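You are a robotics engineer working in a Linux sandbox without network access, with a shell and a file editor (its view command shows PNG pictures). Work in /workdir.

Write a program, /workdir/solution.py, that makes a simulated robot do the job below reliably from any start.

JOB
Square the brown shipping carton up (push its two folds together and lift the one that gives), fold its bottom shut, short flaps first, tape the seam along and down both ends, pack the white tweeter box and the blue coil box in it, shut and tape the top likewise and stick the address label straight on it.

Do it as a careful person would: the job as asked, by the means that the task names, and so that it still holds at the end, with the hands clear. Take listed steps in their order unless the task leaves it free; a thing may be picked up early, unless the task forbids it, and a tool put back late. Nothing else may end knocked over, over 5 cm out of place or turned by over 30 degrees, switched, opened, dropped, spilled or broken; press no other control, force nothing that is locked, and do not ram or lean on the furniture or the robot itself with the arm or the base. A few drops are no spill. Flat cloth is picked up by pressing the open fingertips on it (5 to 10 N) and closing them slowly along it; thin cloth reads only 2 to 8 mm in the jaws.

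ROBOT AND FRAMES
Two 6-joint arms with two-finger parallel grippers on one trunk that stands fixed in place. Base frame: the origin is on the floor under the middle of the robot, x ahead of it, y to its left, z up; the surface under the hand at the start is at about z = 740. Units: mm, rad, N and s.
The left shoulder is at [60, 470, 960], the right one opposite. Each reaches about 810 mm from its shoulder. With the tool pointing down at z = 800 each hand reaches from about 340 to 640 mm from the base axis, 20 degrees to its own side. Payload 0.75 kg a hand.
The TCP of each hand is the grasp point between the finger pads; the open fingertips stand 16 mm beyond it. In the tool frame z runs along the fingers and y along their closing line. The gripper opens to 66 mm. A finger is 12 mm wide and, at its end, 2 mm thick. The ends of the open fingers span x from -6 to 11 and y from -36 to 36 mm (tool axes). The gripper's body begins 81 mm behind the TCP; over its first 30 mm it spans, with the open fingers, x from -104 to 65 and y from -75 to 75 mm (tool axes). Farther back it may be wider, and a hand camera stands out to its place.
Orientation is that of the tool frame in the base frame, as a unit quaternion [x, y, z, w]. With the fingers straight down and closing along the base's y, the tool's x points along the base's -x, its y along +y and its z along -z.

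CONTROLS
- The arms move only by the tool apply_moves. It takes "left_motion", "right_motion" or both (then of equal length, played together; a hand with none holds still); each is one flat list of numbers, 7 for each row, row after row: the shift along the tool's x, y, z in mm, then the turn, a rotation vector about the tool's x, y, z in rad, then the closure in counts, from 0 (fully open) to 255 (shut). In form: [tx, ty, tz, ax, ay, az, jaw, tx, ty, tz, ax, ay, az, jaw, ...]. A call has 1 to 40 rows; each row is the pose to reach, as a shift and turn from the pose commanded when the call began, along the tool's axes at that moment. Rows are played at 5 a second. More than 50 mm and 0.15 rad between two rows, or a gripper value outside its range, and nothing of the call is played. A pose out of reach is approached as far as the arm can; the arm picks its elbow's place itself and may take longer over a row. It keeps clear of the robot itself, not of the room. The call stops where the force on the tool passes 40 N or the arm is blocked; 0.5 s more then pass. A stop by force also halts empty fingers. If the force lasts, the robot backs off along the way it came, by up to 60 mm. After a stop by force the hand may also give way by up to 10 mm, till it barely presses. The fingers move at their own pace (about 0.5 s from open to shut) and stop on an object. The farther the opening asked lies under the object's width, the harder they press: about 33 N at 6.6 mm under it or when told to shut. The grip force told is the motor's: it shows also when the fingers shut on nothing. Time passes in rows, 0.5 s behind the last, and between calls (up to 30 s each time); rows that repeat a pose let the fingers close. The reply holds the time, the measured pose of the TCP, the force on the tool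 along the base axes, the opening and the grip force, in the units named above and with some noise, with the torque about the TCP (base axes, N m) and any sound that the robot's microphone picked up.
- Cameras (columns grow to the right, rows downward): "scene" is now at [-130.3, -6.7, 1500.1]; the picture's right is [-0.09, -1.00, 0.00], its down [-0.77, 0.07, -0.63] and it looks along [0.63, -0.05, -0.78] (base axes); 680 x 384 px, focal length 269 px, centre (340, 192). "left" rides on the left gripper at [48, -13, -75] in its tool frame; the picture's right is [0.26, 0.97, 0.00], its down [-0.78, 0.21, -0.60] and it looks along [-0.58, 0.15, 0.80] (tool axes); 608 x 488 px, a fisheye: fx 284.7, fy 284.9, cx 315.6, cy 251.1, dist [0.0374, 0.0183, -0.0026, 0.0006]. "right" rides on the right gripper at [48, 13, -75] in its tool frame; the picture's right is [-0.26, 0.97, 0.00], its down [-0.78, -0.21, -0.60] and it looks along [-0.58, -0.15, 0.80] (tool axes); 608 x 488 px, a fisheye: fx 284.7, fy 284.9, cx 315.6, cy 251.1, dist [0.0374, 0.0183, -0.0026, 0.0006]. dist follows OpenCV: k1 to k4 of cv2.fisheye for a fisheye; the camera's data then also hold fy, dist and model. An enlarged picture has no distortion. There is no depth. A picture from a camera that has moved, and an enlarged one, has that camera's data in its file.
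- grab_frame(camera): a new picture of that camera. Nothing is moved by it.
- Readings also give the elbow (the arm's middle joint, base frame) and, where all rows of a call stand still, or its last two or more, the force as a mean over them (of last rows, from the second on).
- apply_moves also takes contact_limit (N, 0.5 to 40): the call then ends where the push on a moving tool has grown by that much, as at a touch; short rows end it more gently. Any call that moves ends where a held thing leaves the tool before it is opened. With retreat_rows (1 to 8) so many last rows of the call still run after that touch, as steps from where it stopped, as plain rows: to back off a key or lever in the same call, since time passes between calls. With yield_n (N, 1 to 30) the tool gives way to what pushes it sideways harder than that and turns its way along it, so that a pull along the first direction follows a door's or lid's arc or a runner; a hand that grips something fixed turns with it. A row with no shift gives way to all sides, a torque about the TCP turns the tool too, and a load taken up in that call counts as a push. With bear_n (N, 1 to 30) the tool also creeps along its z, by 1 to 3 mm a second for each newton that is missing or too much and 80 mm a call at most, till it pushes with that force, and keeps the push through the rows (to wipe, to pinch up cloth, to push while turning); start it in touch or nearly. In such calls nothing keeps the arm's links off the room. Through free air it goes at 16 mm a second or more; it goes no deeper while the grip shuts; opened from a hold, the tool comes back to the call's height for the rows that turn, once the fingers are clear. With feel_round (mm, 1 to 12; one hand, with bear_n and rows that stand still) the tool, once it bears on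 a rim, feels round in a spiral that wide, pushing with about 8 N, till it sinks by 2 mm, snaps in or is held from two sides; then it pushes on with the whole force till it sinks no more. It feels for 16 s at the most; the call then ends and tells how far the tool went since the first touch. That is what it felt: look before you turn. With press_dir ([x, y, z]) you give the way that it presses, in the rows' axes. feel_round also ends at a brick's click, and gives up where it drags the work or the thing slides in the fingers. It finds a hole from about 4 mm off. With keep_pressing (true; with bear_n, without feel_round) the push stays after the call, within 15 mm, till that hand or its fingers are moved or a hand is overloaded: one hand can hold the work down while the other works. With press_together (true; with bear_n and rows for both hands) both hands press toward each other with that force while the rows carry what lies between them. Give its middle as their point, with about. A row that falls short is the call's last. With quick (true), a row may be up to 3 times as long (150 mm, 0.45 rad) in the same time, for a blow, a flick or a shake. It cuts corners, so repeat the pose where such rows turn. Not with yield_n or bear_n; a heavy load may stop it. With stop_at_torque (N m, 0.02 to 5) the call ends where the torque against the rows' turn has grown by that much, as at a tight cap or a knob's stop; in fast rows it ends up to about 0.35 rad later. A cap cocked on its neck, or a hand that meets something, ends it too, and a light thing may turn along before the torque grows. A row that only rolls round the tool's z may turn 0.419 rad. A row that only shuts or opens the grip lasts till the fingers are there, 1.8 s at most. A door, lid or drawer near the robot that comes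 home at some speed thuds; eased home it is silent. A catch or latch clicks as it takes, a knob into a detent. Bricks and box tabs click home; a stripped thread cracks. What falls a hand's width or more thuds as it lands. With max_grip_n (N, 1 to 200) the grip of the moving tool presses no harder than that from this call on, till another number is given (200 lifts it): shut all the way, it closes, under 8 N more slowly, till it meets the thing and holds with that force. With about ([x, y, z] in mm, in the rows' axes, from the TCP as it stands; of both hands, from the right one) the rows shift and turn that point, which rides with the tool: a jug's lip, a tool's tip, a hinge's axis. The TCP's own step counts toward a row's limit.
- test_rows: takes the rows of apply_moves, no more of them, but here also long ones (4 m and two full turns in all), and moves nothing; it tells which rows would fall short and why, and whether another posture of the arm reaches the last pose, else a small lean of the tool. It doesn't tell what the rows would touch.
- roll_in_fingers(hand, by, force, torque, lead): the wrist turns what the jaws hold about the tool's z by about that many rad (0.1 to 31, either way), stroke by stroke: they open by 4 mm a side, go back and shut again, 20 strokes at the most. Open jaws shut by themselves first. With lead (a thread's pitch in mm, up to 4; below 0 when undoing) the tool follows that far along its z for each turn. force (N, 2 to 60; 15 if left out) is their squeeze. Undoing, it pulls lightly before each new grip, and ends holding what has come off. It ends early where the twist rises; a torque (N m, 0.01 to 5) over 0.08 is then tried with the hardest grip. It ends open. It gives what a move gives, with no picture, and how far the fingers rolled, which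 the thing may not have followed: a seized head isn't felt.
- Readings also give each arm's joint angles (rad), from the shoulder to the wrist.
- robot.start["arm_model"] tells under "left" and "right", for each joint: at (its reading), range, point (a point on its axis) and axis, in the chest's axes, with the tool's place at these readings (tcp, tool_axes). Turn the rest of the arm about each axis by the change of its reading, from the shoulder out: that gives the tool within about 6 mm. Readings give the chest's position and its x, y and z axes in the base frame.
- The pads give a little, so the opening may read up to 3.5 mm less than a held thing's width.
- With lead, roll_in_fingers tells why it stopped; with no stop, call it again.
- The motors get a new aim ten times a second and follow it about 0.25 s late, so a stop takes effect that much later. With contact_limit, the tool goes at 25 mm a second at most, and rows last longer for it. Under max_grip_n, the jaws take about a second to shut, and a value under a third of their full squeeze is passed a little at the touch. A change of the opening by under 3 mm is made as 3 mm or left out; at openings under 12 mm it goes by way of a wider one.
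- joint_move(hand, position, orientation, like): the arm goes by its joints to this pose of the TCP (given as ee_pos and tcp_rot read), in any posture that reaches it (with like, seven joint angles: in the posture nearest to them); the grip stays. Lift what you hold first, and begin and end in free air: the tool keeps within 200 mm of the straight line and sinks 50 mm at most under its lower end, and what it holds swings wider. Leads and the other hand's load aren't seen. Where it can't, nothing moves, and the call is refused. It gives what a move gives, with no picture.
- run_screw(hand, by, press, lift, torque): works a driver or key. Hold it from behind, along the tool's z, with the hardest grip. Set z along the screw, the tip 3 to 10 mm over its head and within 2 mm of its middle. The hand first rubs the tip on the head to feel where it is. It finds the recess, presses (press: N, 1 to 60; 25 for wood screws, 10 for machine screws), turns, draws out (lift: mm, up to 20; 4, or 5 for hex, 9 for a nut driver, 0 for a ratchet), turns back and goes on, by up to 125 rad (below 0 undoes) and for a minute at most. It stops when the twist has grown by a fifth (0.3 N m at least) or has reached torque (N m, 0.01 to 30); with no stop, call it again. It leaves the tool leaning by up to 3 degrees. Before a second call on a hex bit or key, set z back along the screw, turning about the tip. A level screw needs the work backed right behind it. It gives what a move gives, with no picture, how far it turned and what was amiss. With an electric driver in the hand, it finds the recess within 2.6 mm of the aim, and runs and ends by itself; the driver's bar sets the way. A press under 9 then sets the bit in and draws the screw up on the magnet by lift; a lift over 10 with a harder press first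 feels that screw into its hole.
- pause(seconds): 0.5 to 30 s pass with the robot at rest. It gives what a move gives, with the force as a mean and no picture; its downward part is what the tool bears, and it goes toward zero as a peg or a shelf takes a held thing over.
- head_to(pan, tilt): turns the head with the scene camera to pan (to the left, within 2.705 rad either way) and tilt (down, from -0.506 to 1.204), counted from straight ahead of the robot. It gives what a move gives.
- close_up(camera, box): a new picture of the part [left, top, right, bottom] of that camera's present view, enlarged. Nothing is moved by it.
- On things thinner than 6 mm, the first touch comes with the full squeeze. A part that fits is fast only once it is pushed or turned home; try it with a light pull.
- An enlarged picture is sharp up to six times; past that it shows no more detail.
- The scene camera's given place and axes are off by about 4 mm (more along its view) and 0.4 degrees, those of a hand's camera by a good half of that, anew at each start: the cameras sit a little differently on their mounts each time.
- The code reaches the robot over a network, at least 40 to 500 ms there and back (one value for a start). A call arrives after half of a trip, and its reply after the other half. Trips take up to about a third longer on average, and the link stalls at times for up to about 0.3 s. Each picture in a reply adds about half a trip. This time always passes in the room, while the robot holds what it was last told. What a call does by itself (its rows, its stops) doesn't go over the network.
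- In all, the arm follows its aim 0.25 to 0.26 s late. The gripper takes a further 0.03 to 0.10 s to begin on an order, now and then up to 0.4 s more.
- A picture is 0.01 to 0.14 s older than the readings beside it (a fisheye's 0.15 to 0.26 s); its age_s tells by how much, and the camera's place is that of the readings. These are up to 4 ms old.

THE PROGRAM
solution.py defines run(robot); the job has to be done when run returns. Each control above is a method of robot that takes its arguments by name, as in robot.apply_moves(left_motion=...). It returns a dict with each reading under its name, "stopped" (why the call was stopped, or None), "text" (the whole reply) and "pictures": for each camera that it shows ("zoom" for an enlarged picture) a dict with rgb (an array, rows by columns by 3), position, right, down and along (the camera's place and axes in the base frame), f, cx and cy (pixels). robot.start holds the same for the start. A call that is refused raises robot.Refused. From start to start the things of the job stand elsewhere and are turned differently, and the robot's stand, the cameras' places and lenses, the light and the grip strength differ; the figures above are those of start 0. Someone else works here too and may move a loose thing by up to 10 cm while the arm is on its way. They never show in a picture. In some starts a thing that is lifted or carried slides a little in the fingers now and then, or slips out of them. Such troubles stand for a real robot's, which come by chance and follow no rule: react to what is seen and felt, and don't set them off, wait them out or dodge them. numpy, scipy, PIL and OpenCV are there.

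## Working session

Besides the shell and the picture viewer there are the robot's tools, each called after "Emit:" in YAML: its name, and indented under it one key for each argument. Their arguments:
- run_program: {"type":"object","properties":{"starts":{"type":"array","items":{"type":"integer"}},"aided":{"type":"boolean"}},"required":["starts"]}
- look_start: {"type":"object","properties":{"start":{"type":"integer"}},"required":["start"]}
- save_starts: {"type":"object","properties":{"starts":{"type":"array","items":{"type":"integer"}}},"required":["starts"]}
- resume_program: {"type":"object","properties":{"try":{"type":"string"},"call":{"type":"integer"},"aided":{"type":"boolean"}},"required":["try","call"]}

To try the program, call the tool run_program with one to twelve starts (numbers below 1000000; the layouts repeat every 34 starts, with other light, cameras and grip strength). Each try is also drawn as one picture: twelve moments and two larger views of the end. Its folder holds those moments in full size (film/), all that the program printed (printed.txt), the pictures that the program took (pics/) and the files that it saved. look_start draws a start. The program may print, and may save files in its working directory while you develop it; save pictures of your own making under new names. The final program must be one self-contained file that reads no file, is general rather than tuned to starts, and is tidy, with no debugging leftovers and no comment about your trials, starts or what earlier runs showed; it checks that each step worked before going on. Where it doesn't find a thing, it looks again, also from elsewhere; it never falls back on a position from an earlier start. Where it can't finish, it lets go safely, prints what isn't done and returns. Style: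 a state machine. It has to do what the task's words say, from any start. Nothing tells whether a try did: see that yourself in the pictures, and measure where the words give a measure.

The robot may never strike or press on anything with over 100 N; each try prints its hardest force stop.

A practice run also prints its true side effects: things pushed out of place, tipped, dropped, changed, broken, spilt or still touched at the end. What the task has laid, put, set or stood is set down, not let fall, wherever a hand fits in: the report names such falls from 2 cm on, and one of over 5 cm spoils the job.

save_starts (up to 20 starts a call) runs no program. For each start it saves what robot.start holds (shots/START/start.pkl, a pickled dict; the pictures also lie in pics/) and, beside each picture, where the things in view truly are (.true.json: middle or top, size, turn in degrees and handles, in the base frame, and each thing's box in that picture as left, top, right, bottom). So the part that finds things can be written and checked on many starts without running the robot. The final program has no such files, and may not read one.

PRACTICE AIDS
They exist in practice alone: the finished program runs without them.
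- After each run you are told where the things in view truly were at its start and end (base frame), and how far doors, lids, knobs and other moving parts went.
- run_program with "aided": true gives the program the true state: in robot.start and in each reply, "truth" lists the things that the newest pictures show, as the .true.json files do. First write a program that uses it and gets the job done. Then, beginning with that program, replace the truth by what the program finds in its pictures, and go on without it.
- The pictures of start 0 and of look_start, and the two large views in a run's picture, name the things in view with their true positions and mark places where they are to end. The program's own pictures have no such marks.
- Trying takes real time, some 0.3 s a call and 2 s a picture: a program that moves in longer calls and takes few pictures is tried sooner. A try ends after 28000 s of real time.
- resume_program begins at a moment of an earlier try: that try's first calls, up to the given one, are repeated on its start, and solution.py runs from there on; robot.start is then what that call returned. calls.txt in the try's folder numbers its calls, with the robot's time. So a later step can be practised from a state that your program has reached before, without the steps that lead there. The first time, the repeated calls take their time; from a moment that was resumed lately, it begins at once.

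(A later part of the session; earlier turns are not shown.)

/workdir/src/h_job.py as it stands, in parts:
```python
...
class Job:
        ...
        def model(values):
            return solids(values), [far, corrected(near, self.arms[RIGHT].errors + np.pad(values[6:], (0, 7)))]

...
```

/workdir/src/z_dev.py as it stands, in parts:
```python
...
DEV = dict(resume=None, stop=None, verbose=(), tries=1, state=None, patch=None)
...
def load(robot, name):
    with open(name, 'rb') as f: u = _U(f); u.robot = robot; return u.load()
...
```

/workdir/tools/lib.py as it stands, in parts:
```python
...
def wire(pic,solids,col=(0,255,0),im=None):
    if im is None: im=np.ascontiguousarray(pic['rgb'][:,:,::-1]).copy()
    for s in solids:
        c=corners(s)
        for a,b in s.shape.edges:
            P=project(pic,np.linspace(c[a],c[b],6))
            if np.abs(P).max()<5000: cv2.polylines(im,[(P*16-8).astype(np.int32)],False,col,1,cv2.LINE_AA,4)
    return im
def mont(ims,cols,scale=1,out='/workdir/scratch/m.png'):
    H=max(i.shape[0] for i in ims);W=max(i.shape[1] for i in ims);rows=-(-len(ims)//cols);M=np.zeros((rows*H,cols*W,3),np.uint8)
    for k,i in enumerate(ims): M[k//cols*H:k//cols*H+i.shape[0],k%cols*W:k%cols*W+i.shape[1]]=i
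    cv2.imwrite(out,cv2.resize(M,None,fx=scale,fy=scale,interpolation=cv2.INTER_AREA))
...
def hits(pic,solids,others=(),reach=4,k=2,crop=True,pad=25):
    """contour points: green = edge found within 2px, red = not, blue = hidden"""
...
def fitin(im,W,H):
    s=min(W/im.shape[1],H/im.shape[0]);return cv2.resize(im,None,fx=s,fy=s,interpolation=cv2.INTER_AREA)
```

```bash
cd /workdir; cat src/h_job.py; cat tools/lg.sh tools/last.sh; cat x/a.py x/full.py x/d1.py
```

```text
# ---------------------------------------------------------------- the job

TRIES = 4


class Job:
    """The state machine. Each state does one step, checks it and returns the next state; after trouble the hands
    let go and the state begins anew, with a fresh look."""

    def __init__(self, robot):
        self.rig = Rig(robot)
        self.scene = Scene(self.rig)
        self.planner = Planner(self.scene)
        self.things, self.arms = self.scene.things, self.rig.arms
        self.on_flaps = True            # the carton stands on its top flaps while its bottom is shut
        self.halves = 0                 # how many halves of the seam are taped
        self.packed = []
        self.tray_home = self.held_gun = None
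        self.left_to_do = ['square the carton', 'shut the bottom', 'pack the boxes', 'shut the top', 'stick the label on',
                           'put the tray back']

    def run(self, state):
        failures = collections.Counter()
        while state:
            step = state.__name__, self.on_flaps, self.halves, len(self.packed)
            try:
                state = state()
            except Trouble as trouble:
                failures[step] += 1
                print(f'{state.__name__}: {trouble}')
                self.let_go()
                if failures[step] == TRIES:
                    break
        with contextlib.suppress(Trouble):
            self.scene.park(*HANDS)
        print('Not done: ' + ', '.join(self.left_to_do) + '.' if self.left_to_do else 'The job is done.')

    def let_go(self):
        """Opens the fingers a little and draws the hands back."""
        for hand, arm in self.arms.items():
            if clearance(hull(arm.pose), [TABLE_TOP, *self.scene.solids()]) < 40:
                with contextlib.suppress(Trouble):
                    self.rig.move({hand: [arm.pose._replace(gap=min(arm.gap + 12, OPEN))]}, max_grip_n=200)
                    self.rig.shift(hand, Z * 20 - arm.aim.axes[:, 2] * 40)

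    # ------------------------------------------------------------ what several states need

    @property
    def carton(self):
        return self.things[CARTON].values

    def expect_lying(self, values):
        self.things[CARTON] = Thing(functools.partial(lying_carton, shut=not self.on_flaps), values, [10])

    def expect_standing(self, values, flaps):
        model = functools.partial(standing_carton, on_flaps=self.on_flaps)
        self.things[CARTON] = Thing(model, [*values[:3], 90, *flaps], [3] + [8] * 4)

    def reach_for(self, name, planner):
        def plan_for(values):
            rating, plan = planner(values)
            check(rating > -1, f'the {name} is out of reach')
            return plan

        return self.scene.reach_for(name, plan_for)

    def slide_tray(self, goal):
        """The left hand slides the tray, with what is in it, to the goal."""
        start = self.things[PARTS_TRAY].values
        if norm((goal - start)[:2]) < 12:
            return
        plan = self.reach_for(PARTS_TRAY, lambda values: self.planner.sliding(values, vec(*goal[:2], values[2])))
        self.rig.move(part(plan, 1, 2))
        self.rig.settle(LEFT)
        self.rig.move(part(plan, 2, 3), step=6)
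        check(2 < self.rig.grip(LEFT, 0, 12) < 9, "the tray's rim was missed")
        self.rig.move(part(plan, 3, 4), step=8)
        self.rig.grip(LEFT, 17)
        self.rig.move(part(plan, 4))
        for name in (PARTS_TRAY, *(name for name in BOXES if name in self.things)):
            self.things[name].values = self.things[name].values + at(goal - start, 0)
        self.scene.park(LEFT)
        check(norm((self.scene.locate(PARTS_TRAY).values - goal)[:2]) < 15, 'the tray did not come along')
        for name in BOXES:
            if name in self.things:
                self.scene.glance(name, SCENE, reach=30)

    def squeeze(self, plan):
        """Closes in on the carton from the plan's second poses; gives the rest of the plan, pressing as firmly."""
        self.rig.move(part(plan, 1, 2))
        self.rig.settle(*HANDS)
        way = unit(plan[LEFT][2].place - plan[LEFT][1].place)
        gone = self.rig.advance({LEFT: way, RIGHT: -way}, 30, lag=7, step=2.5)
        check(gone, 'the fingertips do not meet the carton')
        tips = {hand: np.array([pose.place + pose.axes @ TIP for pose in poses]) for hand, poses in plan.items()}
        ways = [unit(right - left) * (gone - 14) for left, right in zip(tips[LEFT], tips[RIGHT])]
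        return {hand: [shifted(pose, way * side) for pose, way in zip(plan[hand], ways)][3:]
                for hand, side in ((LEFT, 1), (RIGHT, -1))}

    def bring(self, goal, will_do):
        """Slides and turns the standing carton, stroke by stroke, toward the goal till its place will do."""
        carrying = functools.partial(self.planner.carrying, on_flaps=self.on_flaps)
        for _ in range(7):
            if will_do(self.scene.locate(CARTON).values):
                return
            end = self.planner.stroke(self.carton[:3], goal, TURNING_SPOTS, body, carrying)
            plan = self.squeeze(self.reach_for(CARTON, lambda values: carrying(values[:3], end)))
            self.rig.move(part(plan, 0, -1), step=8, angle=0.07)
            self.things[CARTON].values[:3] = end
            self.rig.move(part(plan, -1), step=20)
        raise Trouble('the carton does not come to its spot')

    def bring_to_work(self):
        """Makes room, and brings the carton to where both hands can work on it."""
        def will_do(carton):
            return abs(carton[2] + 90) < 30 and self.planner.work_room(carton, self.on_flaps) > 3

        if not will_do(self.scene.locate(CARTON).values):
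            if self.planner.free(body(vec(335, -180, -90)), CARTON, FEEDER) < 12:
                self.slide_tray(self.planner.tray_away(self.scene.locate(PARTS_TRAY).values))
            self.bring(self.planner.work_spot(self.on_flaps), will_do)

    # ------------------------------------------------------------ states: squaring up

    def survey(self):
        for hand in HANDS:
            self.rig.take_over(hand)
        self.things.clear()
        self.scene.park(*HANDS)
        self.rig.turn_head(-0.35, 0.85)
        self.scene.survey()
        self.scene.calibrate()
        self.tray_home = self.scene.locate(PARTS_TRAY).values.copy()
        return self.make_room

    def make_room(self):
        self.slide_tray(self.planner.tray_away(self.scene.locate(PARTS_TRAY).values))
        return self.lay_out

    def lay_out(self):
        """Slides the flat carton to where both hands reach its folds."""
        for _ in range(6):
            if self.planner.flat_room(self.scene.locate(CARTON).values) > 3:
                return self.push_open
            end = self.planner.stroke(self.carton, self.planner.flat_spot(self.carton), FLAT_SPOTS, flat_carton, self.planner.dragging)
            plan = self.reach_for(CARTON, lambda values: self.planner.dragging(values, end))
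            self.rig.move(part(plan, 1, 2))
            self.rig.settle(*plan)
            depths = {hand: self.rig.advance({hand: -Z}, 27, lag=2.5) for hand in plan}
            check(all(depths.values()), 'the fingertips do not meet the carton')
            plan = offset(plan, {hand: Z * (10 - depth) for hand, depth in depths.items()})
            self.rig.move(part(plan, 2, -1), step=8)
            self.things[CARTON].values = end
            self.rig.move(part(plan, -1), step=20)
        raise Trouble('the flat carton does not come to its spot')

    def push_open(self):
        """Pushes the folds together, and lifts the right one till the carton stands square."""
        plan = self.reach_for(CARTON, self.planner.squaring)
        frame, left, right = Frame(opened(self.carton, 0)), self.arms[LEFT], self.arms[RIGHT]
        self.rig.move(part(plan, 1, 2))
        self.rig.settle(*HANDS)
        for hand in HANDS:
            check(self.rig.advance({hand: -Z}, 21, lag=2.5), 'the fingertips do not find the table')
        self.rig.shift(RIGHT, Z * (right.lag[2] + 7))
        self.rig.settle(RIGHT)
        start = right.aim
        self.rig.move({RIGHT: [shifted(start, Z * up - frame.u * push) for push, up in ((34, 0), (36, 24), (42, 24), (48, 27))]},
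                      step=5)
        check(right.lag @ frame.u < 14, 'the carton does not give')
        fold = (left.pose.place + left.pose.axes @ TIP - frame.middle) @ frame.u
        self.expect_lying([*frame(fold + LENGTH / 2 + 2)[:2], frame.yaw, 86])
        frame = Frame(self.carton)
        self.rig.move({RIGHT: [on_arc(frame, shear, push) for shear, push in
                               ((20, 16), (28, 13), (36, 9), (45, 8), (55, 6), (65, 5), (76, 3), (86, 3))]}, step=10)
        check(self.scene.glance(CARTON, SCENE, reach=30) and self.carton[3] > 70, 'the carton has not risen')
        return self.overbend

    def overbend(self):
        """Bends the creases well past square, and holds them there, so that they spring back to square."""
        frame = Frame(self.carton)
        gone = self.rig.advance({RIGHT: -Z}, 30, lag=3.5)
        check(gone, 'the finger does not meet the carton')
        start = self.arms[RIGHT].aim.place - on_arc(frame, self.carton[3], 0).place
        self.rig.shift(LEFT, Z * 8 - frame.u * 10)
        self.scene.park(LEFT)
        self.rig.move({RIGHT: [shifted(on_arc(frame, shear, 0), start) for shear in (*range(90, 131, 5), 132)]}, step=10)
        self.rig.wait(90)
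        self.rig.move({RIGHT: [on_arc(frame, shear, 3) for shear in (128, 120, 110, 100, 95)] + [on_arc(frame, 90, -5, 70)]}, step=10)
        self.things[CARTON].values[3] = 90
        check(abs(self.scene.locate(CARTON).values[3] - 90) < 6, 'the carton is not square')
        self.left_to_do.remove('square the carton')
        return self.stand_up

    def stand_up(self):
        """Takes the lying carton by its upper long flap, and stands it with that end up."""
        goal = self.planner.work_spot(True) if self.on_flaps else self.planner.pack_spot()
        plan = self.reach_for(CARTON, lambda values: self.planner.raising(values, goal, self.on_flaps))
        self.rig.move(part(plan, 1, 2))
        self.rig.settle(RIGHT)
        self.rig.move(part(plan, 2, 3))
        self.rig.move(part(plan, 3, 4), step=5, rest=5, max_grip_n=200)
        check(0.8 < self.arms[RIGHT].gap < 7, 'the flap was missed')
        self.rig.move(part(plan, 4, 7), step=10, angle=0.07)
        self.rig.advance({RIGHT: -Z}, 70, step=4)
        self.expect_standing(goal, [0] * 4)
        self.rig.grip(RIGHT, 30)
        self.rig.shift(RIGHT, Z * 75)
        self.scene.park(RIGHT)
        return self.fold_short if self.on_flaps else self.pack

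    # ------------------------------------------------------------ states: shutting an end

    def fold_short(self):
        self.bring_to_work()
        plan = self.reach_for(CARTON, lambda values: self.planner.short_flaps(values, self.on_flaps))
        self.rig.move(part(plan, 1, 2), max_grip_n=200)
        self.rig.settle(*HANDS)
        self.rig.move(part(plan, 2, -5), step=8)
        for k in (-5, -4, -3):
            with contextlib.suppress(Stopped):
                self.rig.move(part(plan, k, k + 1), rest=4)
        self.rig.move(part(plan, -3), step=15)
        self.things[CARTON].values[4:6] = 90
        return self.fold_long

    def fold_long(self):
        plan = self.reach_for(CARTON, lambda values: self.planner.long_flaps(values, self.on_flaps))
        self.rig.move(part(plan, 1, 2))
        self.rig.settle(*HANDS)
        self.rig.move(part(plan, 2, 9), step=6)
        self.rig.move({RIGHT: plan[RIGHT][9:10]}, step=10)
        self.rig.move({LEFT: plan[LEFT][9:12]}, step=6)
        self.rig.advance({LEFT: -Z}, 21)
        self.rig.shift(RIGHT, Z * 90 + Frame(self.carton).u * 30)
        self.things[CARTON].values[6:8] = 90
        self.halves = 0
        return self.tape

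    def weigh_gun(self):
        """Measures where the roller is from the pose that the right hand aims at."""
        aim, held = self.arms[RIGHT].aim, self.held_gun

        def moved(values):
            return Pose(values[:3] + matrix(values[3:6]) @ held.place, matrix(values[3:6]) @ held.axes)

        def solids(values):
            return gun(aim.place + aim.axes @ moved(values).place, aim.axes @ moved(values).axes)

        def model(values):
            return solids(values), [far, corrected(near, self.arms[RIGHT].errors + np.pad(values[6:], (0, 7)))]

        far, near = self.rig.look(SCENE, skeleton(solids(np.zeros(6)))), self.rig.look(RIGHT)
        found = fit(model, np.zeros(11), [8] * 3 + [0.12] * 3 + [0.006] * 5, self.scene.in_front(None), (40, 25, 14, 8, 5, 4))
        check(found.share > 0.5, 'the tape gun is not in the hand')
        self.held_gun = moved(found.values)

    def roll(self, first, last, step=8):
        plan = roller_plan(self.carton, self.on_flaps, self.held_gun, ROLLER_WAY[first:last])
        self.rig.move(plan, step=step, angle=0.06, rest=4)

    def tape(self):
        """The left hand holds the flaps down; the right one tapes from the middle to the right end and down it."""
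        plan = self.scene.reach_for(TAPE_GUN, lambda values: offset(gun_arc(values, [(0, 0)]), {RIGHT: Z * 90}))
        home = self.things[TAPE_GUN].values
        grip = gun_arc(home, [(0, 0)])[RIGHT][0]._replace(gap=OPEN)
        self.rig.move({RIGHT: [self.arms[RIGHT].aim._replace(gap=OPEN), shifted(grip, Z * 40), grip]})
        check(15 < self.rig.grip(RIGHT, 0) < 30, "the tape gun's handle was missed")
        lying = self.things.pop(TAPE_GUN)
        self.held_gun = IN_LINE
        self.rig.move(gun_arc(home, [(10, 0), (20, 0), (30, 5), (40, 15), (48, 30), (50, 45)]), step=15, angle=0.08)
        self.rig.move({RIGHT: [Pose(self.arms[RIGHT].aim.place + Z * 60, tool(home[2], 35)),
                               Pose(vec(430, -560, 1130), tool(home[2], 10))]}, step=15, angle=0.08, rest=4)
        for first, last in ((0, 2), (2, 3), (3, 7), (7, 8), (8, 12)):
            self.weigh_gun()
            self.roll(first, last)
        back = gun_arc(home, [(50, 35), (40, 20), (30, 5), (15, 0), (0, 0)])[RIGHT]
        self.rig.move({RIGHT: [Pose(vec(440, -590, 1080), tool(home[2], 15)), shifted(back[0], Z * 30), *back]}, step=15, angle=0.08)
        self.rig.grip(RIGHT, OPEN)
        self.rig.shift(RIGHT, Z * 100)
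        self.things[TAPE_GUN], self.held_gun = lying, None
        self.rig.shift(LEFT, Z * 40)
        self.halves += 1
        if self.halves == 1:
            self.things[CARTON].values[2] -= 180
            return self.turn_round
        self.left_to_do.pop(0)
        return self.lay_over if self.on_flaps else self.stick_label

    def turn_round(self):
        self.bring_to_work()
        self.scene.park(RIGHT)
        self.reach_for(CARTON, lambda values: (0, {LEFT: [hold_pose(values, self.on_flaps, 70)]}))
        self.rig.move({LEFT: [hold_pose(self.carton, self.on_flaps, 12)]})
        check(self.rig.advance({LEFT: -Z}, 30), 'the fingertips do not meet the carton')
        return self.tape

    def lay_over(self):
        lying = self.planner.lying_spot(self.scene.locate(CARTON).values[:3])
        plan = self.squeeze(self.reach_for(CARTON, lambda values: self.planner.tipping(values, lying)))
        self.rig.move(plan, step=8, angle=0.06)
        self.on_flaps = False
        self.expect_lying(lying)
        self.scene.park(*HANDS)
        return self.stand_up

    # ------------------------------------------------------------ states: packing and labelling

    def pack(self):
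        name = [name for name in BOXES if name not in self.packed][0]
        floor = TABLE + 4 + sum(BOXES[other][2] for other in self.packed)
        self.scene.locate(CARTON)
        self.slide_tray(self.planner.tray_near(self.scene.locate(PARTS_TRAY).values, self.carton))
        plan = self.reach_for(name, lambda values: self.planner.packing(name, values, self.carton, floor))
        self.rig.settle(RIGHT)
        self.rig.move(part(plan, 1, 2), step=6)
        check(abs(self.rig.grip(RIGHT, 0, 10) - BOXES[name][0]) < 5, f'the {name} box was missed')
        self.rig.move(part(plan, 2, 6), step=15)
        self.rig.advance({RIGHT: -Z}, 40, lag=3)
        self.rig.grip(RIGHT, OPEN)
        self.rig.move({RIGHT: [plan[RIGHT][4]._replace(gap=OPEN)]})
        self.packed.append(name)
        del self.things[name]
        if len(self.packed) < len(BOXES):
            return self.pack
        self.left_to_do.pop(0)
        return self.fold_short

    def stick_label(self):
        self.scene.park(RIGHT)
        spot = label_spot(self.scene.locate(CARTON).values)
        rating, option = self.planner.labelling(self.scene.locate(FEEDER).values, self.carton)
        plan = self.reach_for(FEEDER, lambda values: (rating, peel_plan(values, *option)))
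        self.rig.move(part(plan, 1, 2))
        self.rig.settle(LEFT)
        self.rig.move(part(plan, 2, 3), step=4)
        self.rig.grip(LEFT, 0)
        self.rig.move(part(plan, 4), step=5)
        plan = lay_plan(spot, *option)
        self.scene.travel(LEFT, plan[LEFT][0])
        self.rig.settle(LEFT)
        self.rig.move(part(plan, 1, 6), step=4)
        self.scene.travel(RIGHT, dab_pose(spot, 20, 70))
        self.dab(spot, 20)
        self.rig.move(part(plan, 6), step=4)
        self.scene.park(LEFT)
        for along in (48, -15, -48):
            self.rig.shift(RIGHT, Z * 30)
            self.dab(spot, along)
        self.rig.shift(RIGHT, Z * 60)
        self.left_to_do.pop(0)
        return self.tidy_up

    def dab(self, spot, along):
        self.rig.move({RIGHT: [dab_pose(spot, along, 25), dab_pose(spot, along, 8)]})
        self.rig.advance({RIGHT: -Z}, 24, lag=3)

    def tidy_up(self):
        self.scene.park(RIGHT)
        self.slide_tray(self.tray_home)
        self.left_to_do.pop(0)


def run(robot):
    job = Job(robot)
    job.run(job.survey)
#!/bin/bash
# lg.sh [run-glob] [from-regex] : log of the latest (or given) run
cd /workdir; d=$(ls -d runs/${1:-}* | tail -1); echo $d; sed -n "/${2:-.}/,\$p" $d/log.txt
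#!/bin/bash
# montage of last n pictures of latest run: last.sh n cols scale [pattern]
cd /workdir; d=$(ls -d runs/* | tail -1); echo $d; python3 tools/mont.py scratch/m.png ${2:-3} ${3:-0.7} $(ls $d/pics/*${4}*.png | grep -v 000_ | tail -${1:-9})
DEV.update(stop=['fold_short'])

def exp(self):
    rig, sc = self.rig, self.scene
    def true():
        TRUTH.clear(); rig.look(SCENE, self.things[CARTON].corners); C = TRUTH['C']; return vec(*(vec(*C['centre']) + 75 * heading(C['yaw']))[:2], C['yaw'])
    c = true(); sc.travel(RIGHT, put(at(c, 800), tool(10), OPEN)); rig.shift(RIGHT, -Z * 40); rig.settle(RIGHT); rig.advance({RIGHT: -Z}, 27, lag=3.5)
    for turning, circles, r, dz in ((-20, 1, 20, 0), (-20, 2, 20, 0), (40, 2, 25, 2), (-20, 1, 30, 0)):
        a = rig.arms[RIGHT].aim; a = shifted(a, Z * dz)
        rig.move({RIGHT: [Pose(a.place + r * (X - heading(360 * circles * s)), turn(Z, turning * s) @ a.axes) for s in np.linspace(0, 1, 12 * circles + 1)]}, step=12, angle=0.06)
        d = true(); print(turning, circles, r, F(d - c), F(rig.arms[RIGHT].lag), end=' | '); c = d
    for by in (X * 50, -Y * 50, Y * 50 - X * 50):
        rig.shift(RIGHT, by); d = true(); print(F(by), F(d - c), F(rig.arms[RIGHT].lag), end=' | '); c = d
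    rig.shift(RIGHT, Z * 100)
    for hand, P in ((LEFT, [put(vec(x, -100, 900), tool(-60, 10), 0) for x in (140, 170, 190, 210)]),):
        for p in P:
            sc.travel(hand, shifted(p, Z * 40)); s = rig.arms[hand].sent
            rows = [float(x) for k in range(1, 31) for x in (*(s.axes.T @ (-Z * 6 * k)), 0, 0, 0, 255)]
            print(F(p.place), rig.call('test_rows', left_motion=rows)['text'][:230])
    raise Halt
Job.exp = exp
DEV.update(resume='083_start27/m77', state='exp')
```

View /workdir/start0/pics/000_scene.png

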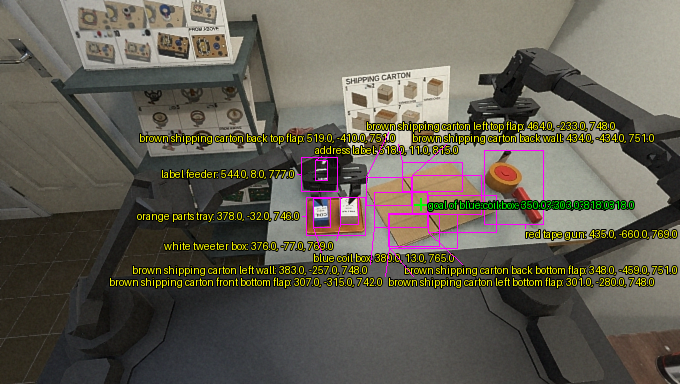

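```bash
cd /workdir; cat > x/a.py <<'E'
DEV.update(resume='083_start27/m77', stop=['fold_short'])
E
python3 tools/build.py x/a.py && cat tools/build.py && cat tools/mock.py | head -80 && nproc
```

```text
"""build.py -> final solution.py ; build.py x/EXP.py -> with the dev layer and an experiment appended"""
import sys,glob,py_compile
parts=sorted(glob.glob('/workdir/src/[a-y]_*.py'))
if len(sys.argv)>1: parts+=['/workdir/src/z_dev.py']+sys.argv[1:]
open('/workdir/solution.py','w').write(''.join(open(p).read() for p in parts))
py_compile.compile('/workdir/solution.py',doraise=True)
"""kinematic dry run of solution.py: python3 tools/mock.py START..."""
import sys,pickle,runpy,json,os,glob,numpy as np
from scipy.spatial.transform import Rotation as Rot
G=runpy.run_path('/workdir/solution.py');forward,inverse,Pose,HANDS=[G[k] for k in ('forward','inverse','Pose','HANDS')]
class Mock:
    mock=True
    class Refused(Exception): pass
    def __init__(s,n):
        s.number=n;s.start=pickle.load(open(f'/workdir/shots/{n}/start.pkl','rb'));s.st=dict(s.start);s.n=0;s.rows=0;s.pics=0;s.st['stopped']=None
    def out(s): s.n+=1;return dict(s.st)
    def apply_moves(s,**k):
        for h in HANDS:
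            if h+'_motion' in k:
                r=np.array(k[h+'_motion']).reshape(-1,7);P=forward(h,np.delete(s.st[h+'_joint angles'],2));x=r[-1]
                assert len(r)<=40 and (r[:,6]>=0).all() and (r[:,6]<=255).all()
                assert np.linalg.norm(np.diff(np.vstack([[0]*3,r[:,:3]]),axis=0),axis=1).max()<50
                s.st[h+'_joint angles']=list(np.insert(inverse(h,Pose(P.place+P.axes@x[:3],P.axes@Rot.from_rotvec(x[3:6]).as_matrix())),2,0));s.st[h+'_finger_gap']=66*(1-x[6]/255)
        s.rows+=len(r);return s.out()
    def joint_move(s,**k): return s.out()
    def pause(s,**k): return s.out()
    head_to=pause
    def grab_frame(s,**k): s.pics+=1;return s.out()
    def close_up(s,**k): r=s.grab_frame();r['pictures']={'zoom':r['pictures']['scene']};return r
os.chdir('/workdir/scratch')
for n in (sys.argv[1:] if sys.argv[1]!='all' else range(34)):
    m=Mock(int(n));G['run'](m);print('mock',n,'calls',m.n,'rows',m.rows,'pics',m.pics)
2
```

Emit:
resume_program:
  try: "083_start27"
  call: 77
  aided: true

```text
start 27: the program ran to its end; ended at 337 s after 78 calls; force stops 0; side effects: none; picture: runs/085_start27/film.png
truly, at the start (base frame, mm): brown shipping carton middle [383.0, -249.0, 742.0], turned -73.0 degrees; white tweeter box middle [339.0, 22.0, 769.0], turned 93.0 degrees; brown shipping carton inside top [340.0, -262.0, 818.0], turned -73.0 degrees; blue coil box middle [330.0, 111.0, 765.0], turned 97.0 degrees; address label middle [507.0, 14.0, 815.0], turned -123.0 degrees; orange parts tray middle [335.0, 66.0, 746.0], turned 95.0 degrees; label feeder middle [529.0, -1.0, 777.0], turned -123.0 degrees; brown shipping carton back wall middle [427.0, -392.0, 751.0], turned to 178.0 degrees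 (shut 90.0, open 0.0); brown shipping carton back top flap middle [512.0, -365.0, 751.0], turned to 0.0 degrees (shut 90.0, open 0.0); brown shipping carton back bottom flap middle [343.0, -418.0, 751.0], turned to 0.0 degrees (shut 90.0, open 0.0); brown shipping carton left top flap middle [453.0, -190.0, 748.0], turned to 0.0 degrees (shut 90.0, open 0.0); brown shipping carton left wall middle [372.0, -215.0, 748.0], turned to 2.0 degrees (shut 90.0, open 0.0); brown shipping carton front top flap middle [467.0, -222.0, 742.0], turned to 0.0 degrees (shut 90.0, open 0.0); brown shipping carton front bottom flap middle [298.0, -275.0, 742.0], turned to 0.0 degrees (shut 90.0, open 0.0); red tape gun middle [460.0, -595.0, 769.0], turned 10.0 degrees; brown shipping carton left bottom flap middle [291.0, -241.0, 748.0], turned to 0.0 degrees (shut 90.0, open 0.0)
truly, at the end (base frame, mm): brown shipping carton middle [295.0, -219.0, 742.0], turned -60.0 degrees; white tweeter box middle [336.0, 62.0, 769.0], turned 93.0 degrees; brown shipping carton inside top [257.0, -242.0, 818.0], turned -60.0 degrees; blue coil box middle [329.0, 152.0, 765.0], turned 97.0 degrees; address label middle [507.0, 14.0, 815.0], turned -123.0 degrees; orange parts tray middle [332.0, 107.0, 746.0], turned 95.0 degrees; red tape gun middle [460.0, -595.0, 769.0], turned 10.0 degrees; lid middle [-130.0, -730.0, 973.0], turned 90.0 degrees; brown shipping carton right bottom flap middle [314.0, -422.0, 744.0], turned to -0.0 degrees (shut 90.0, open 0.0)
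truly, parts that move: brown shipping carton back wall turns from 90 (shut) to 0 (open) degrees: 178 at the start, 178 to 178 on the way, 178 at the end; brown shipping carton back top flap turns from 90 (shut) to 0 (open) degrees: 0 at the start, 0 to 0 on the way, 0 at the end; brown shipping carton back bottom flap turns from 90 (shut) to 0 (open) degrees: 0 at the start, 0 to 0 on the way, 0 at the end; brown shipping carton left top flap turns from 90 (shut) to 0 (open) degrees: 0 at the start, 0 to 0.1 on the way, 0.1 at the end; brown shipping carton left wall turns from 90 (shut) to 0 (open) degrees: 2 at the start, 2 to 2 on the way, 2 at the end; brown shipping carton front top flap turns from 90 (shut) to 0 (open) degrees: 0 at the start, 0 to 0 on the way, 0 at the end; brown shipping carton front bottom flap turns from 90 (shut) to 0 (open) degrees: 0 at the start, 0 to 0 on the way, 0 at the end; brown shipping carton left bottom flap turns from 90 (shut) to 0 (open) degrees: 0 at the start, 0 to 0 on the way, 0 at the end
lay_out 77 | lay_out: there is no free way for the left hand
Not done: square the carton, shut the bottom, pack the boxes, shut the top, stick the label on, put the tray back.
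calls 155
```

```bash
cd /workdir; tools/lg.sh 085
```

```text
runs/085_start27
STATE lay_out 77 t=0
  see 78 carton 411,-319,-72 0.79/174  C 383,-249,742 y-73 t0 I 340,-262,818
  see 79 carton 412,-321,-72 0.74/164  C 383,-249,742 y-73 t0 I 340,-262,818
  m 80 l 364,-168,824 lag -0,0,-5 g0 F-9,21,4
  m 81 r 420,-340,832 lag 2,1,2 g0 F-1,-1,3
  see 84 carton 411,-316,-72 0.74/204 bw=178 lw=2 rw=2 C 383,-249,742 y-73 t0 I 340,-262,818
  m 85 l 363,-163,757 lag 0,0,-5 g0 F2,-6,5 r 421,-335,766 lag 4,-0,4 g0 F4,-0,5
  m 86 l 362,-162,754 lag -1,2,-8 g0 F11,-25,-10 r 418,-335,762 lag 1,0,0 g0 F5,-0,4
  m 87 l 363,-163,762 lag -0,0,-0 g0 F4,-11,-8
  adv 88 3.0 l 363,-165,764 lag 0,-1,5
  adv 92 12.0 r 416,-334,753 lag -1,1,3
  m 93 l 323,-145,758 lag 1,-0,-1 g0 F8,-20,-11 r 336,-325,753 lag 5,-1,3 g0 F14,1,-2
  m 94 l 322,-144,835 lag -0,1,-2 g0 F0,-0,-9 r 328,-324,826 lag -1,1,-2 g0 F-0,1,-11
  see 95 carton 332,-306,-60 0.57/77 bw=178 lw=2 C 287,-244,742 y-60 t0 I 249,-267,818
  m 96 l 241,228,1021 lag 1,-2,-3 g0 F8,-12,3
  m 97 r 300,-739,1045 lag 0,0,1 g0 F-2,4,-9
  see 99 carton 332,-307,-60 0.68/144 bw=178 lw=2 C 287,-244,742 y-60 t0 I 249,-267,818
  see 100 carton 332,-307,-60 0.68/143  C 287,-244,742 y-60 t0 I 249,-267,818
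  m 101 l 334,-120,824 lag 0,1,-6 g0 F-7,19,2
  m 102 r 335,-300,833 lag 3,1,3 g0 F3,-1,5
  see 105 carton 333,-308,-60 0.67/203 bw=178 lw=2 C 287,-244,742 y-60 t0 I 249,-267,818
  m 106 l 333,-120,757 lag -1,1,-5 g0 F-7,15,6 r 336,-301,765 lag 3,1,3 g0 F2,1,5
  m 107 l 334,-121,757 lag -1,0,-5 g0 F8,-18,-7 r 335,-302,763 lag 2,-0,1 g0 F5,2,4
  m 108 l 333,-121,757 lag -1,1,-5 g0 F4,-9,-9 r 334,-302,762 lag 1,-0,-0 g0 F4,2,4
  m 109 l 332,-124,764 lag -2,-3,2 g0 F8,-20,-8
  adv 110 3.0 l 333,-126,766 lag -1,-4,7
  adv 114 12.0 r 332,-302,753 lag -1,-0,3
  m 115 l 380,-103,763 lag -1,-1,4 g0 F-12,20,5 r 338,-277,754 lag 5,-2,3 g0 F-11,-12,17
  m 116 l 379,-102,838 lag -2,-1,1 g0 F-2,2,-8 r 331,-273,826 lag -2,1,-2 g0 F-4,-0,-10
  see 117 carton 335,-281,-60 0.61/103 bw=178 lw=2 C 291,-219,742 y-60 t0 I 253,-241,818
  see 118 carton 335,-281,-60 0.62/106 bw=178 lw=2 C 291,-219,742 y-60 t0 I 253,-241,818
  m 119 r 337,-278,831 lag 2,2,1 g0 F2,4,-10
  see 121 carton 335,-281,-60 0.60/144 bw=178 lw=2 C 291,-219,742 y-60 t0 I 253,-241,818
  m 122 r 338,-280,765 lag 3,1,3 g0 F3,2,5
  m 123 r 337,-281,762 lag 1,-1,0 g0 F4,1,4
  adv 127 12.0 r 336,-281,753 lag 1,-1,3
  m 128 r 352,-305,753 lag 1,4,3 g0 F-12,2,10
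  m 129 r 350,-309,825 lag -1,1,-3 g0 F-2,-0,-11
  see 130 carton 350,-305,-63 0.65/113 bw=178 lw=2 C 310,-241,742 y-63 t0 I 270,-261,818
  see 131 carton 350,-305,-63 0.64/110 bw=178 lw=2 C 310,-241,742 y-63 t0 I 270,-261,818
  m 132 l 363,-118,824 lag 1,2,-6 g0 F-10,19,2
  m 133 r 352,-299,831 lag 2,-0,1 g0 F-1,-2,-6
  see 136 carton 350,-306,-63 0.68/206 bw=178 lw=2 C 310,-241,742 y-63 t0 I 270,-261,818
  m 137 l 363,-118,755 lag 1,2,-6 g0 F-10,20,6 r 352,-298,765 lag 2,1,3 g0 F1,0,5
  m 138 l 362,-120,757 lag -1,-0,-5 g0 F13,-24,-7 r 352,-300,762 lag 1,-0,0 g0 F2,1,6
  m 139 l 362,-121,762 lag -1,-1,-0 g0 F12,-22,-9
  adv 143 12.0 l 362,-122,753 lag -1,-1,3
  adv 147 12.0 r 351,-301,753 lag 1,-1,3
  m 148 l 391,-104,750 lag 0,0,-0 g0 F-11,18,5 r 340,-277,754 lag 7,-3,4 g0 F10,-1,-1
  m 149 l 391,-105,828 lag 0,-0,-0 g0 F2,-3,-9 r 333,-274,826 lag 1,1,-2 g0 F-3,1,-9
  see 150 carton 339,-282,-60 0.56/83 bw=178 lw=2 C 295,-219,742 y-60 t0 I 257,-242,818
  m 151 l 240,229,1020 lag -0,-1,-4 g0 F7,-10,2
  m 152 r 300,-740,1042 lag 0,-0,-2 g0 F1,-0,-8
  see 154 carton 342,-288,-238 0.59/105 bw=178 lw=2 C 295,-219,742 y-60 t0 I 257,-242,818
  see 155 carton 342,-287,-238 0.59/104  C 295,-219,742 y-60 t0 I 257,-242,818
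```

```bash
cd /workdir; cat tools/lib.py tools/ed.py; ls scratch/*.py; ls runs/085_start27
```

```text
"""dev helper: from lib import * gives the program's names plus drawing aids"""
import glob as _g,pickle,json,time,sys,os
for _f in sorted(_g.glob('/workdir/src/[a-y]_*.py')): exec(compile(open(_f).read(),_f,'exec'),globals())
np.set_printoptions(precision=1,suppress=True,linewidth=200)
def loadpic(f):
    c=json.load(open(f.replace('.png','.json')))
    for k in ('position','right','down','along'): c[k]=np.array(c[k])
    c['rgb']=cv2.imread(f)[:,:,::-1].copy();c['maps']={};return c
def draw(pic,solids,col=(0,255,0),im=None):
    if im is None: im=np.ascontiguousarray(pic['rgb'][:,:,::-1]).copy()
    for p in outline(pic,solids,(),3).pixels: im[int(p[1]),int(p[0])]=col
    return im
def wire(pic,solids,col=(0,255,0),im=None):
    if im is None: im=np.ascontiguousarray(pic['rgb'][:,:,::-1]).copy()
    for s in solids:
        c=corners(s)
        for a,b in s.shape.edges:
            P=project(pic,np.linspace(c[a],c[b],6))
            if np.abs(P).max()<5000: cv2.polylines(im,[(P*16-8).astype(np.int32)],False,col,1,cv2.LINE_AA,4)
    return im
def mont(ims,cols,scale=1,out='/workdir/scratch/m.png'):
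    H=max(i.shape[0] for i in ims);W=max(i.shape[1] for i in ims);rows=-(-len(ims)//cols);M=np.zeros((rows*H,cols*W,3),np.uint8)
    for k,i in enumerate(ims): M[k//cols*H:k//cols*H+i.shape[0],k%cols*W:k%cols*W+i.shape[1]]=i
    cv2.imwrite(out,cv2.resize(M,None,fx=scale,fy=scale,interpolation=cv2.INTER_AREA))
def truth_of(s):
    T={}
    for c in ('scene','left','right'):
        for t in json.load(open(f'/workdir/shots/{s}/pics/000_{c}.true.json'))['things']: T[t['name'].replace('brown shipping carton','C').strip()]=t
    return T
def hits(pic,solids,others=(),reach=4,k=2,crop=True,pad=25):
    """contour points: green = edge found within 2px, red = not, blue = hidden"""
    L=outline(pic,solids,others,5);off,good,hid=edges_near(pic,L,reach)
    im=cv2.resize(np.ascontiguousarray(pic['rgb'][:,:,::-1]),None,fx=k,fy=k,interpolation=cv2.INTER_CUBIC)
    for p,n,o,g,h in zip(L.pixels,L.normals,off,good,hid):
        cv2.circle(im,tuple((p*k).astype(int)),1,(0,255,0) if g and abs(o)<2 else (0,255,255) if g else (255,0,0) if h else (0,0,255),-1)
    if crop and len(L.pixels):
        a=np.maximum(L.pixels.min(0)-pad,0).astype(int)*k;b=(L.pixels.max(0)+pad).astype(int)*k;im=im[a[1]:b[1],a[0]:b[0]]
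    return im
def truevals(T):
    V={}
    for k,nm in ((CARTON,'C'),(PARTS_TRAY,'orange parts tray'),('white','white tweeter box'),('blue','blue coil box'),(TAPE_GUN,'red tape gun'),(FEEDER,'address label')):
        if nm in T:
            c=vec(*T[nm]['centre']);y=T[nm]['yaw']
            if k==CARTON: c=c+75*heading(y)
            if k==TAPE_GUN: c=vec(*T[nm]['handles'][0])
            if k==FEEDER: y+=90
            V[k]=vec(c[0],c[1],y)
    return V
def models(): return {CARTON:flat_carton,PARTS_TRAY:tray,'white':functools.partial(box,'white'),'blue':functools.partial(box,'blue'),TAPE_GUN:lying_gun,FEEDER:feeder}
def fitin(im,W,H):
    s=min(W/im.shape[1],H/im.shape[0]);return cv2.resize(im,None,fx=s,fy=s,interpolation=cv2.INTER_AREA)
def sub(f,a,b):
    f='/workdir/src/'+f;s=open(f).read();assert s.count(a)==1,(f,a,s.count(a));open(f,'w').write(s.replace(a,b))
def cut(f,a,b,new):
    """replace from the start of a up to the start of b"""
    f='/workdir/src/'+f;s=open(f).read();assert s.count(a)==1,(f,a,s.count(a));i=s.index(a);j=s.index(b,i+1) if b else len(s);open(f,'w').write(s[:i]+new+s[j:])
A,B,C,D,E,P,G,J='a_geometry.py b_vision.py c_things.py d_rig.py e_scene.py f_plans.py g_planner.py h_job.py'.split()
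scratch/col.py
scratch/design.py
scratch/fr.py
scratch/fr2.py
scratch/he.py
scratch/he2.py
scratch/he3.py
scratch/t.py
scratch/t1.py
scratch/t10.py
scratch/t11.py
scratch/t12.py
scratch/t13.py
scratch/t2.py
scratch/t3.py
scratch/t4.py
scratch/t5.py
scratch/t6.py
scratch/t7.py
scratch/t8.py
scratch/t9.py
calls.txt
film
film.png
fit100.pkl
fit105.pkl
fit117.pkl
fit118.pkl
fit121.pkl
fit130.pkl
fit131.pkl
fit136.pkl
fit150.pkl
fit154.pkl
fit155.pkl
fit78.pkl
fit79.pkl
fit84.pkl
fit95.pkl
fit99.pkl
log.txt
m77.pkl
pics
printed.txt
solution.py
```

```bash
cd /workdir; cat >> tools/lib.py <<'E'
import types as _t
class _U(pickle.Unpickler):
    def persistent_load(s,k): return None if k=='ROBOT' else globals()[k]
def rundir(r): return sorted(_g.glob('/workdir/runs/%s*'%r))[-1]
def loadfit(r,n):
    thing,pics,others,f=_U(open('%s/fit%s.pkl'%(rundir(r),n),'rb')).load()
    for p in pics: p['rgb']=cv2.imdecode(p['rgb'],1)
    return thing,pics,others,f
def loadjob(r,n): return _U(open('%s/m%s.pkl'%(rundir(r),n),'rb')).load()
E
cat > tools/sf.py <<'E'
"""sf.py RUN N[w].. : show saved fits (w = wire frame)"""
from lib import *
ims=[]
for n in sys.argv[2:]:
    thing,pics,others,f=loadfit(sys.argv[1],n.rstrip('w'))
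    for p in pics: ims.append(fitin(wire(p,thing.model(f.values)) if n.endswith('w') else hits(p,thing.model(f.values),others),660,420))
mont(ims,2 if len(ims)<5 else 3,1 if len(ims)<5 else 0.75)
E
python3 tools/sf.py 085 78 95 154 150
```

```text
(no output)
```

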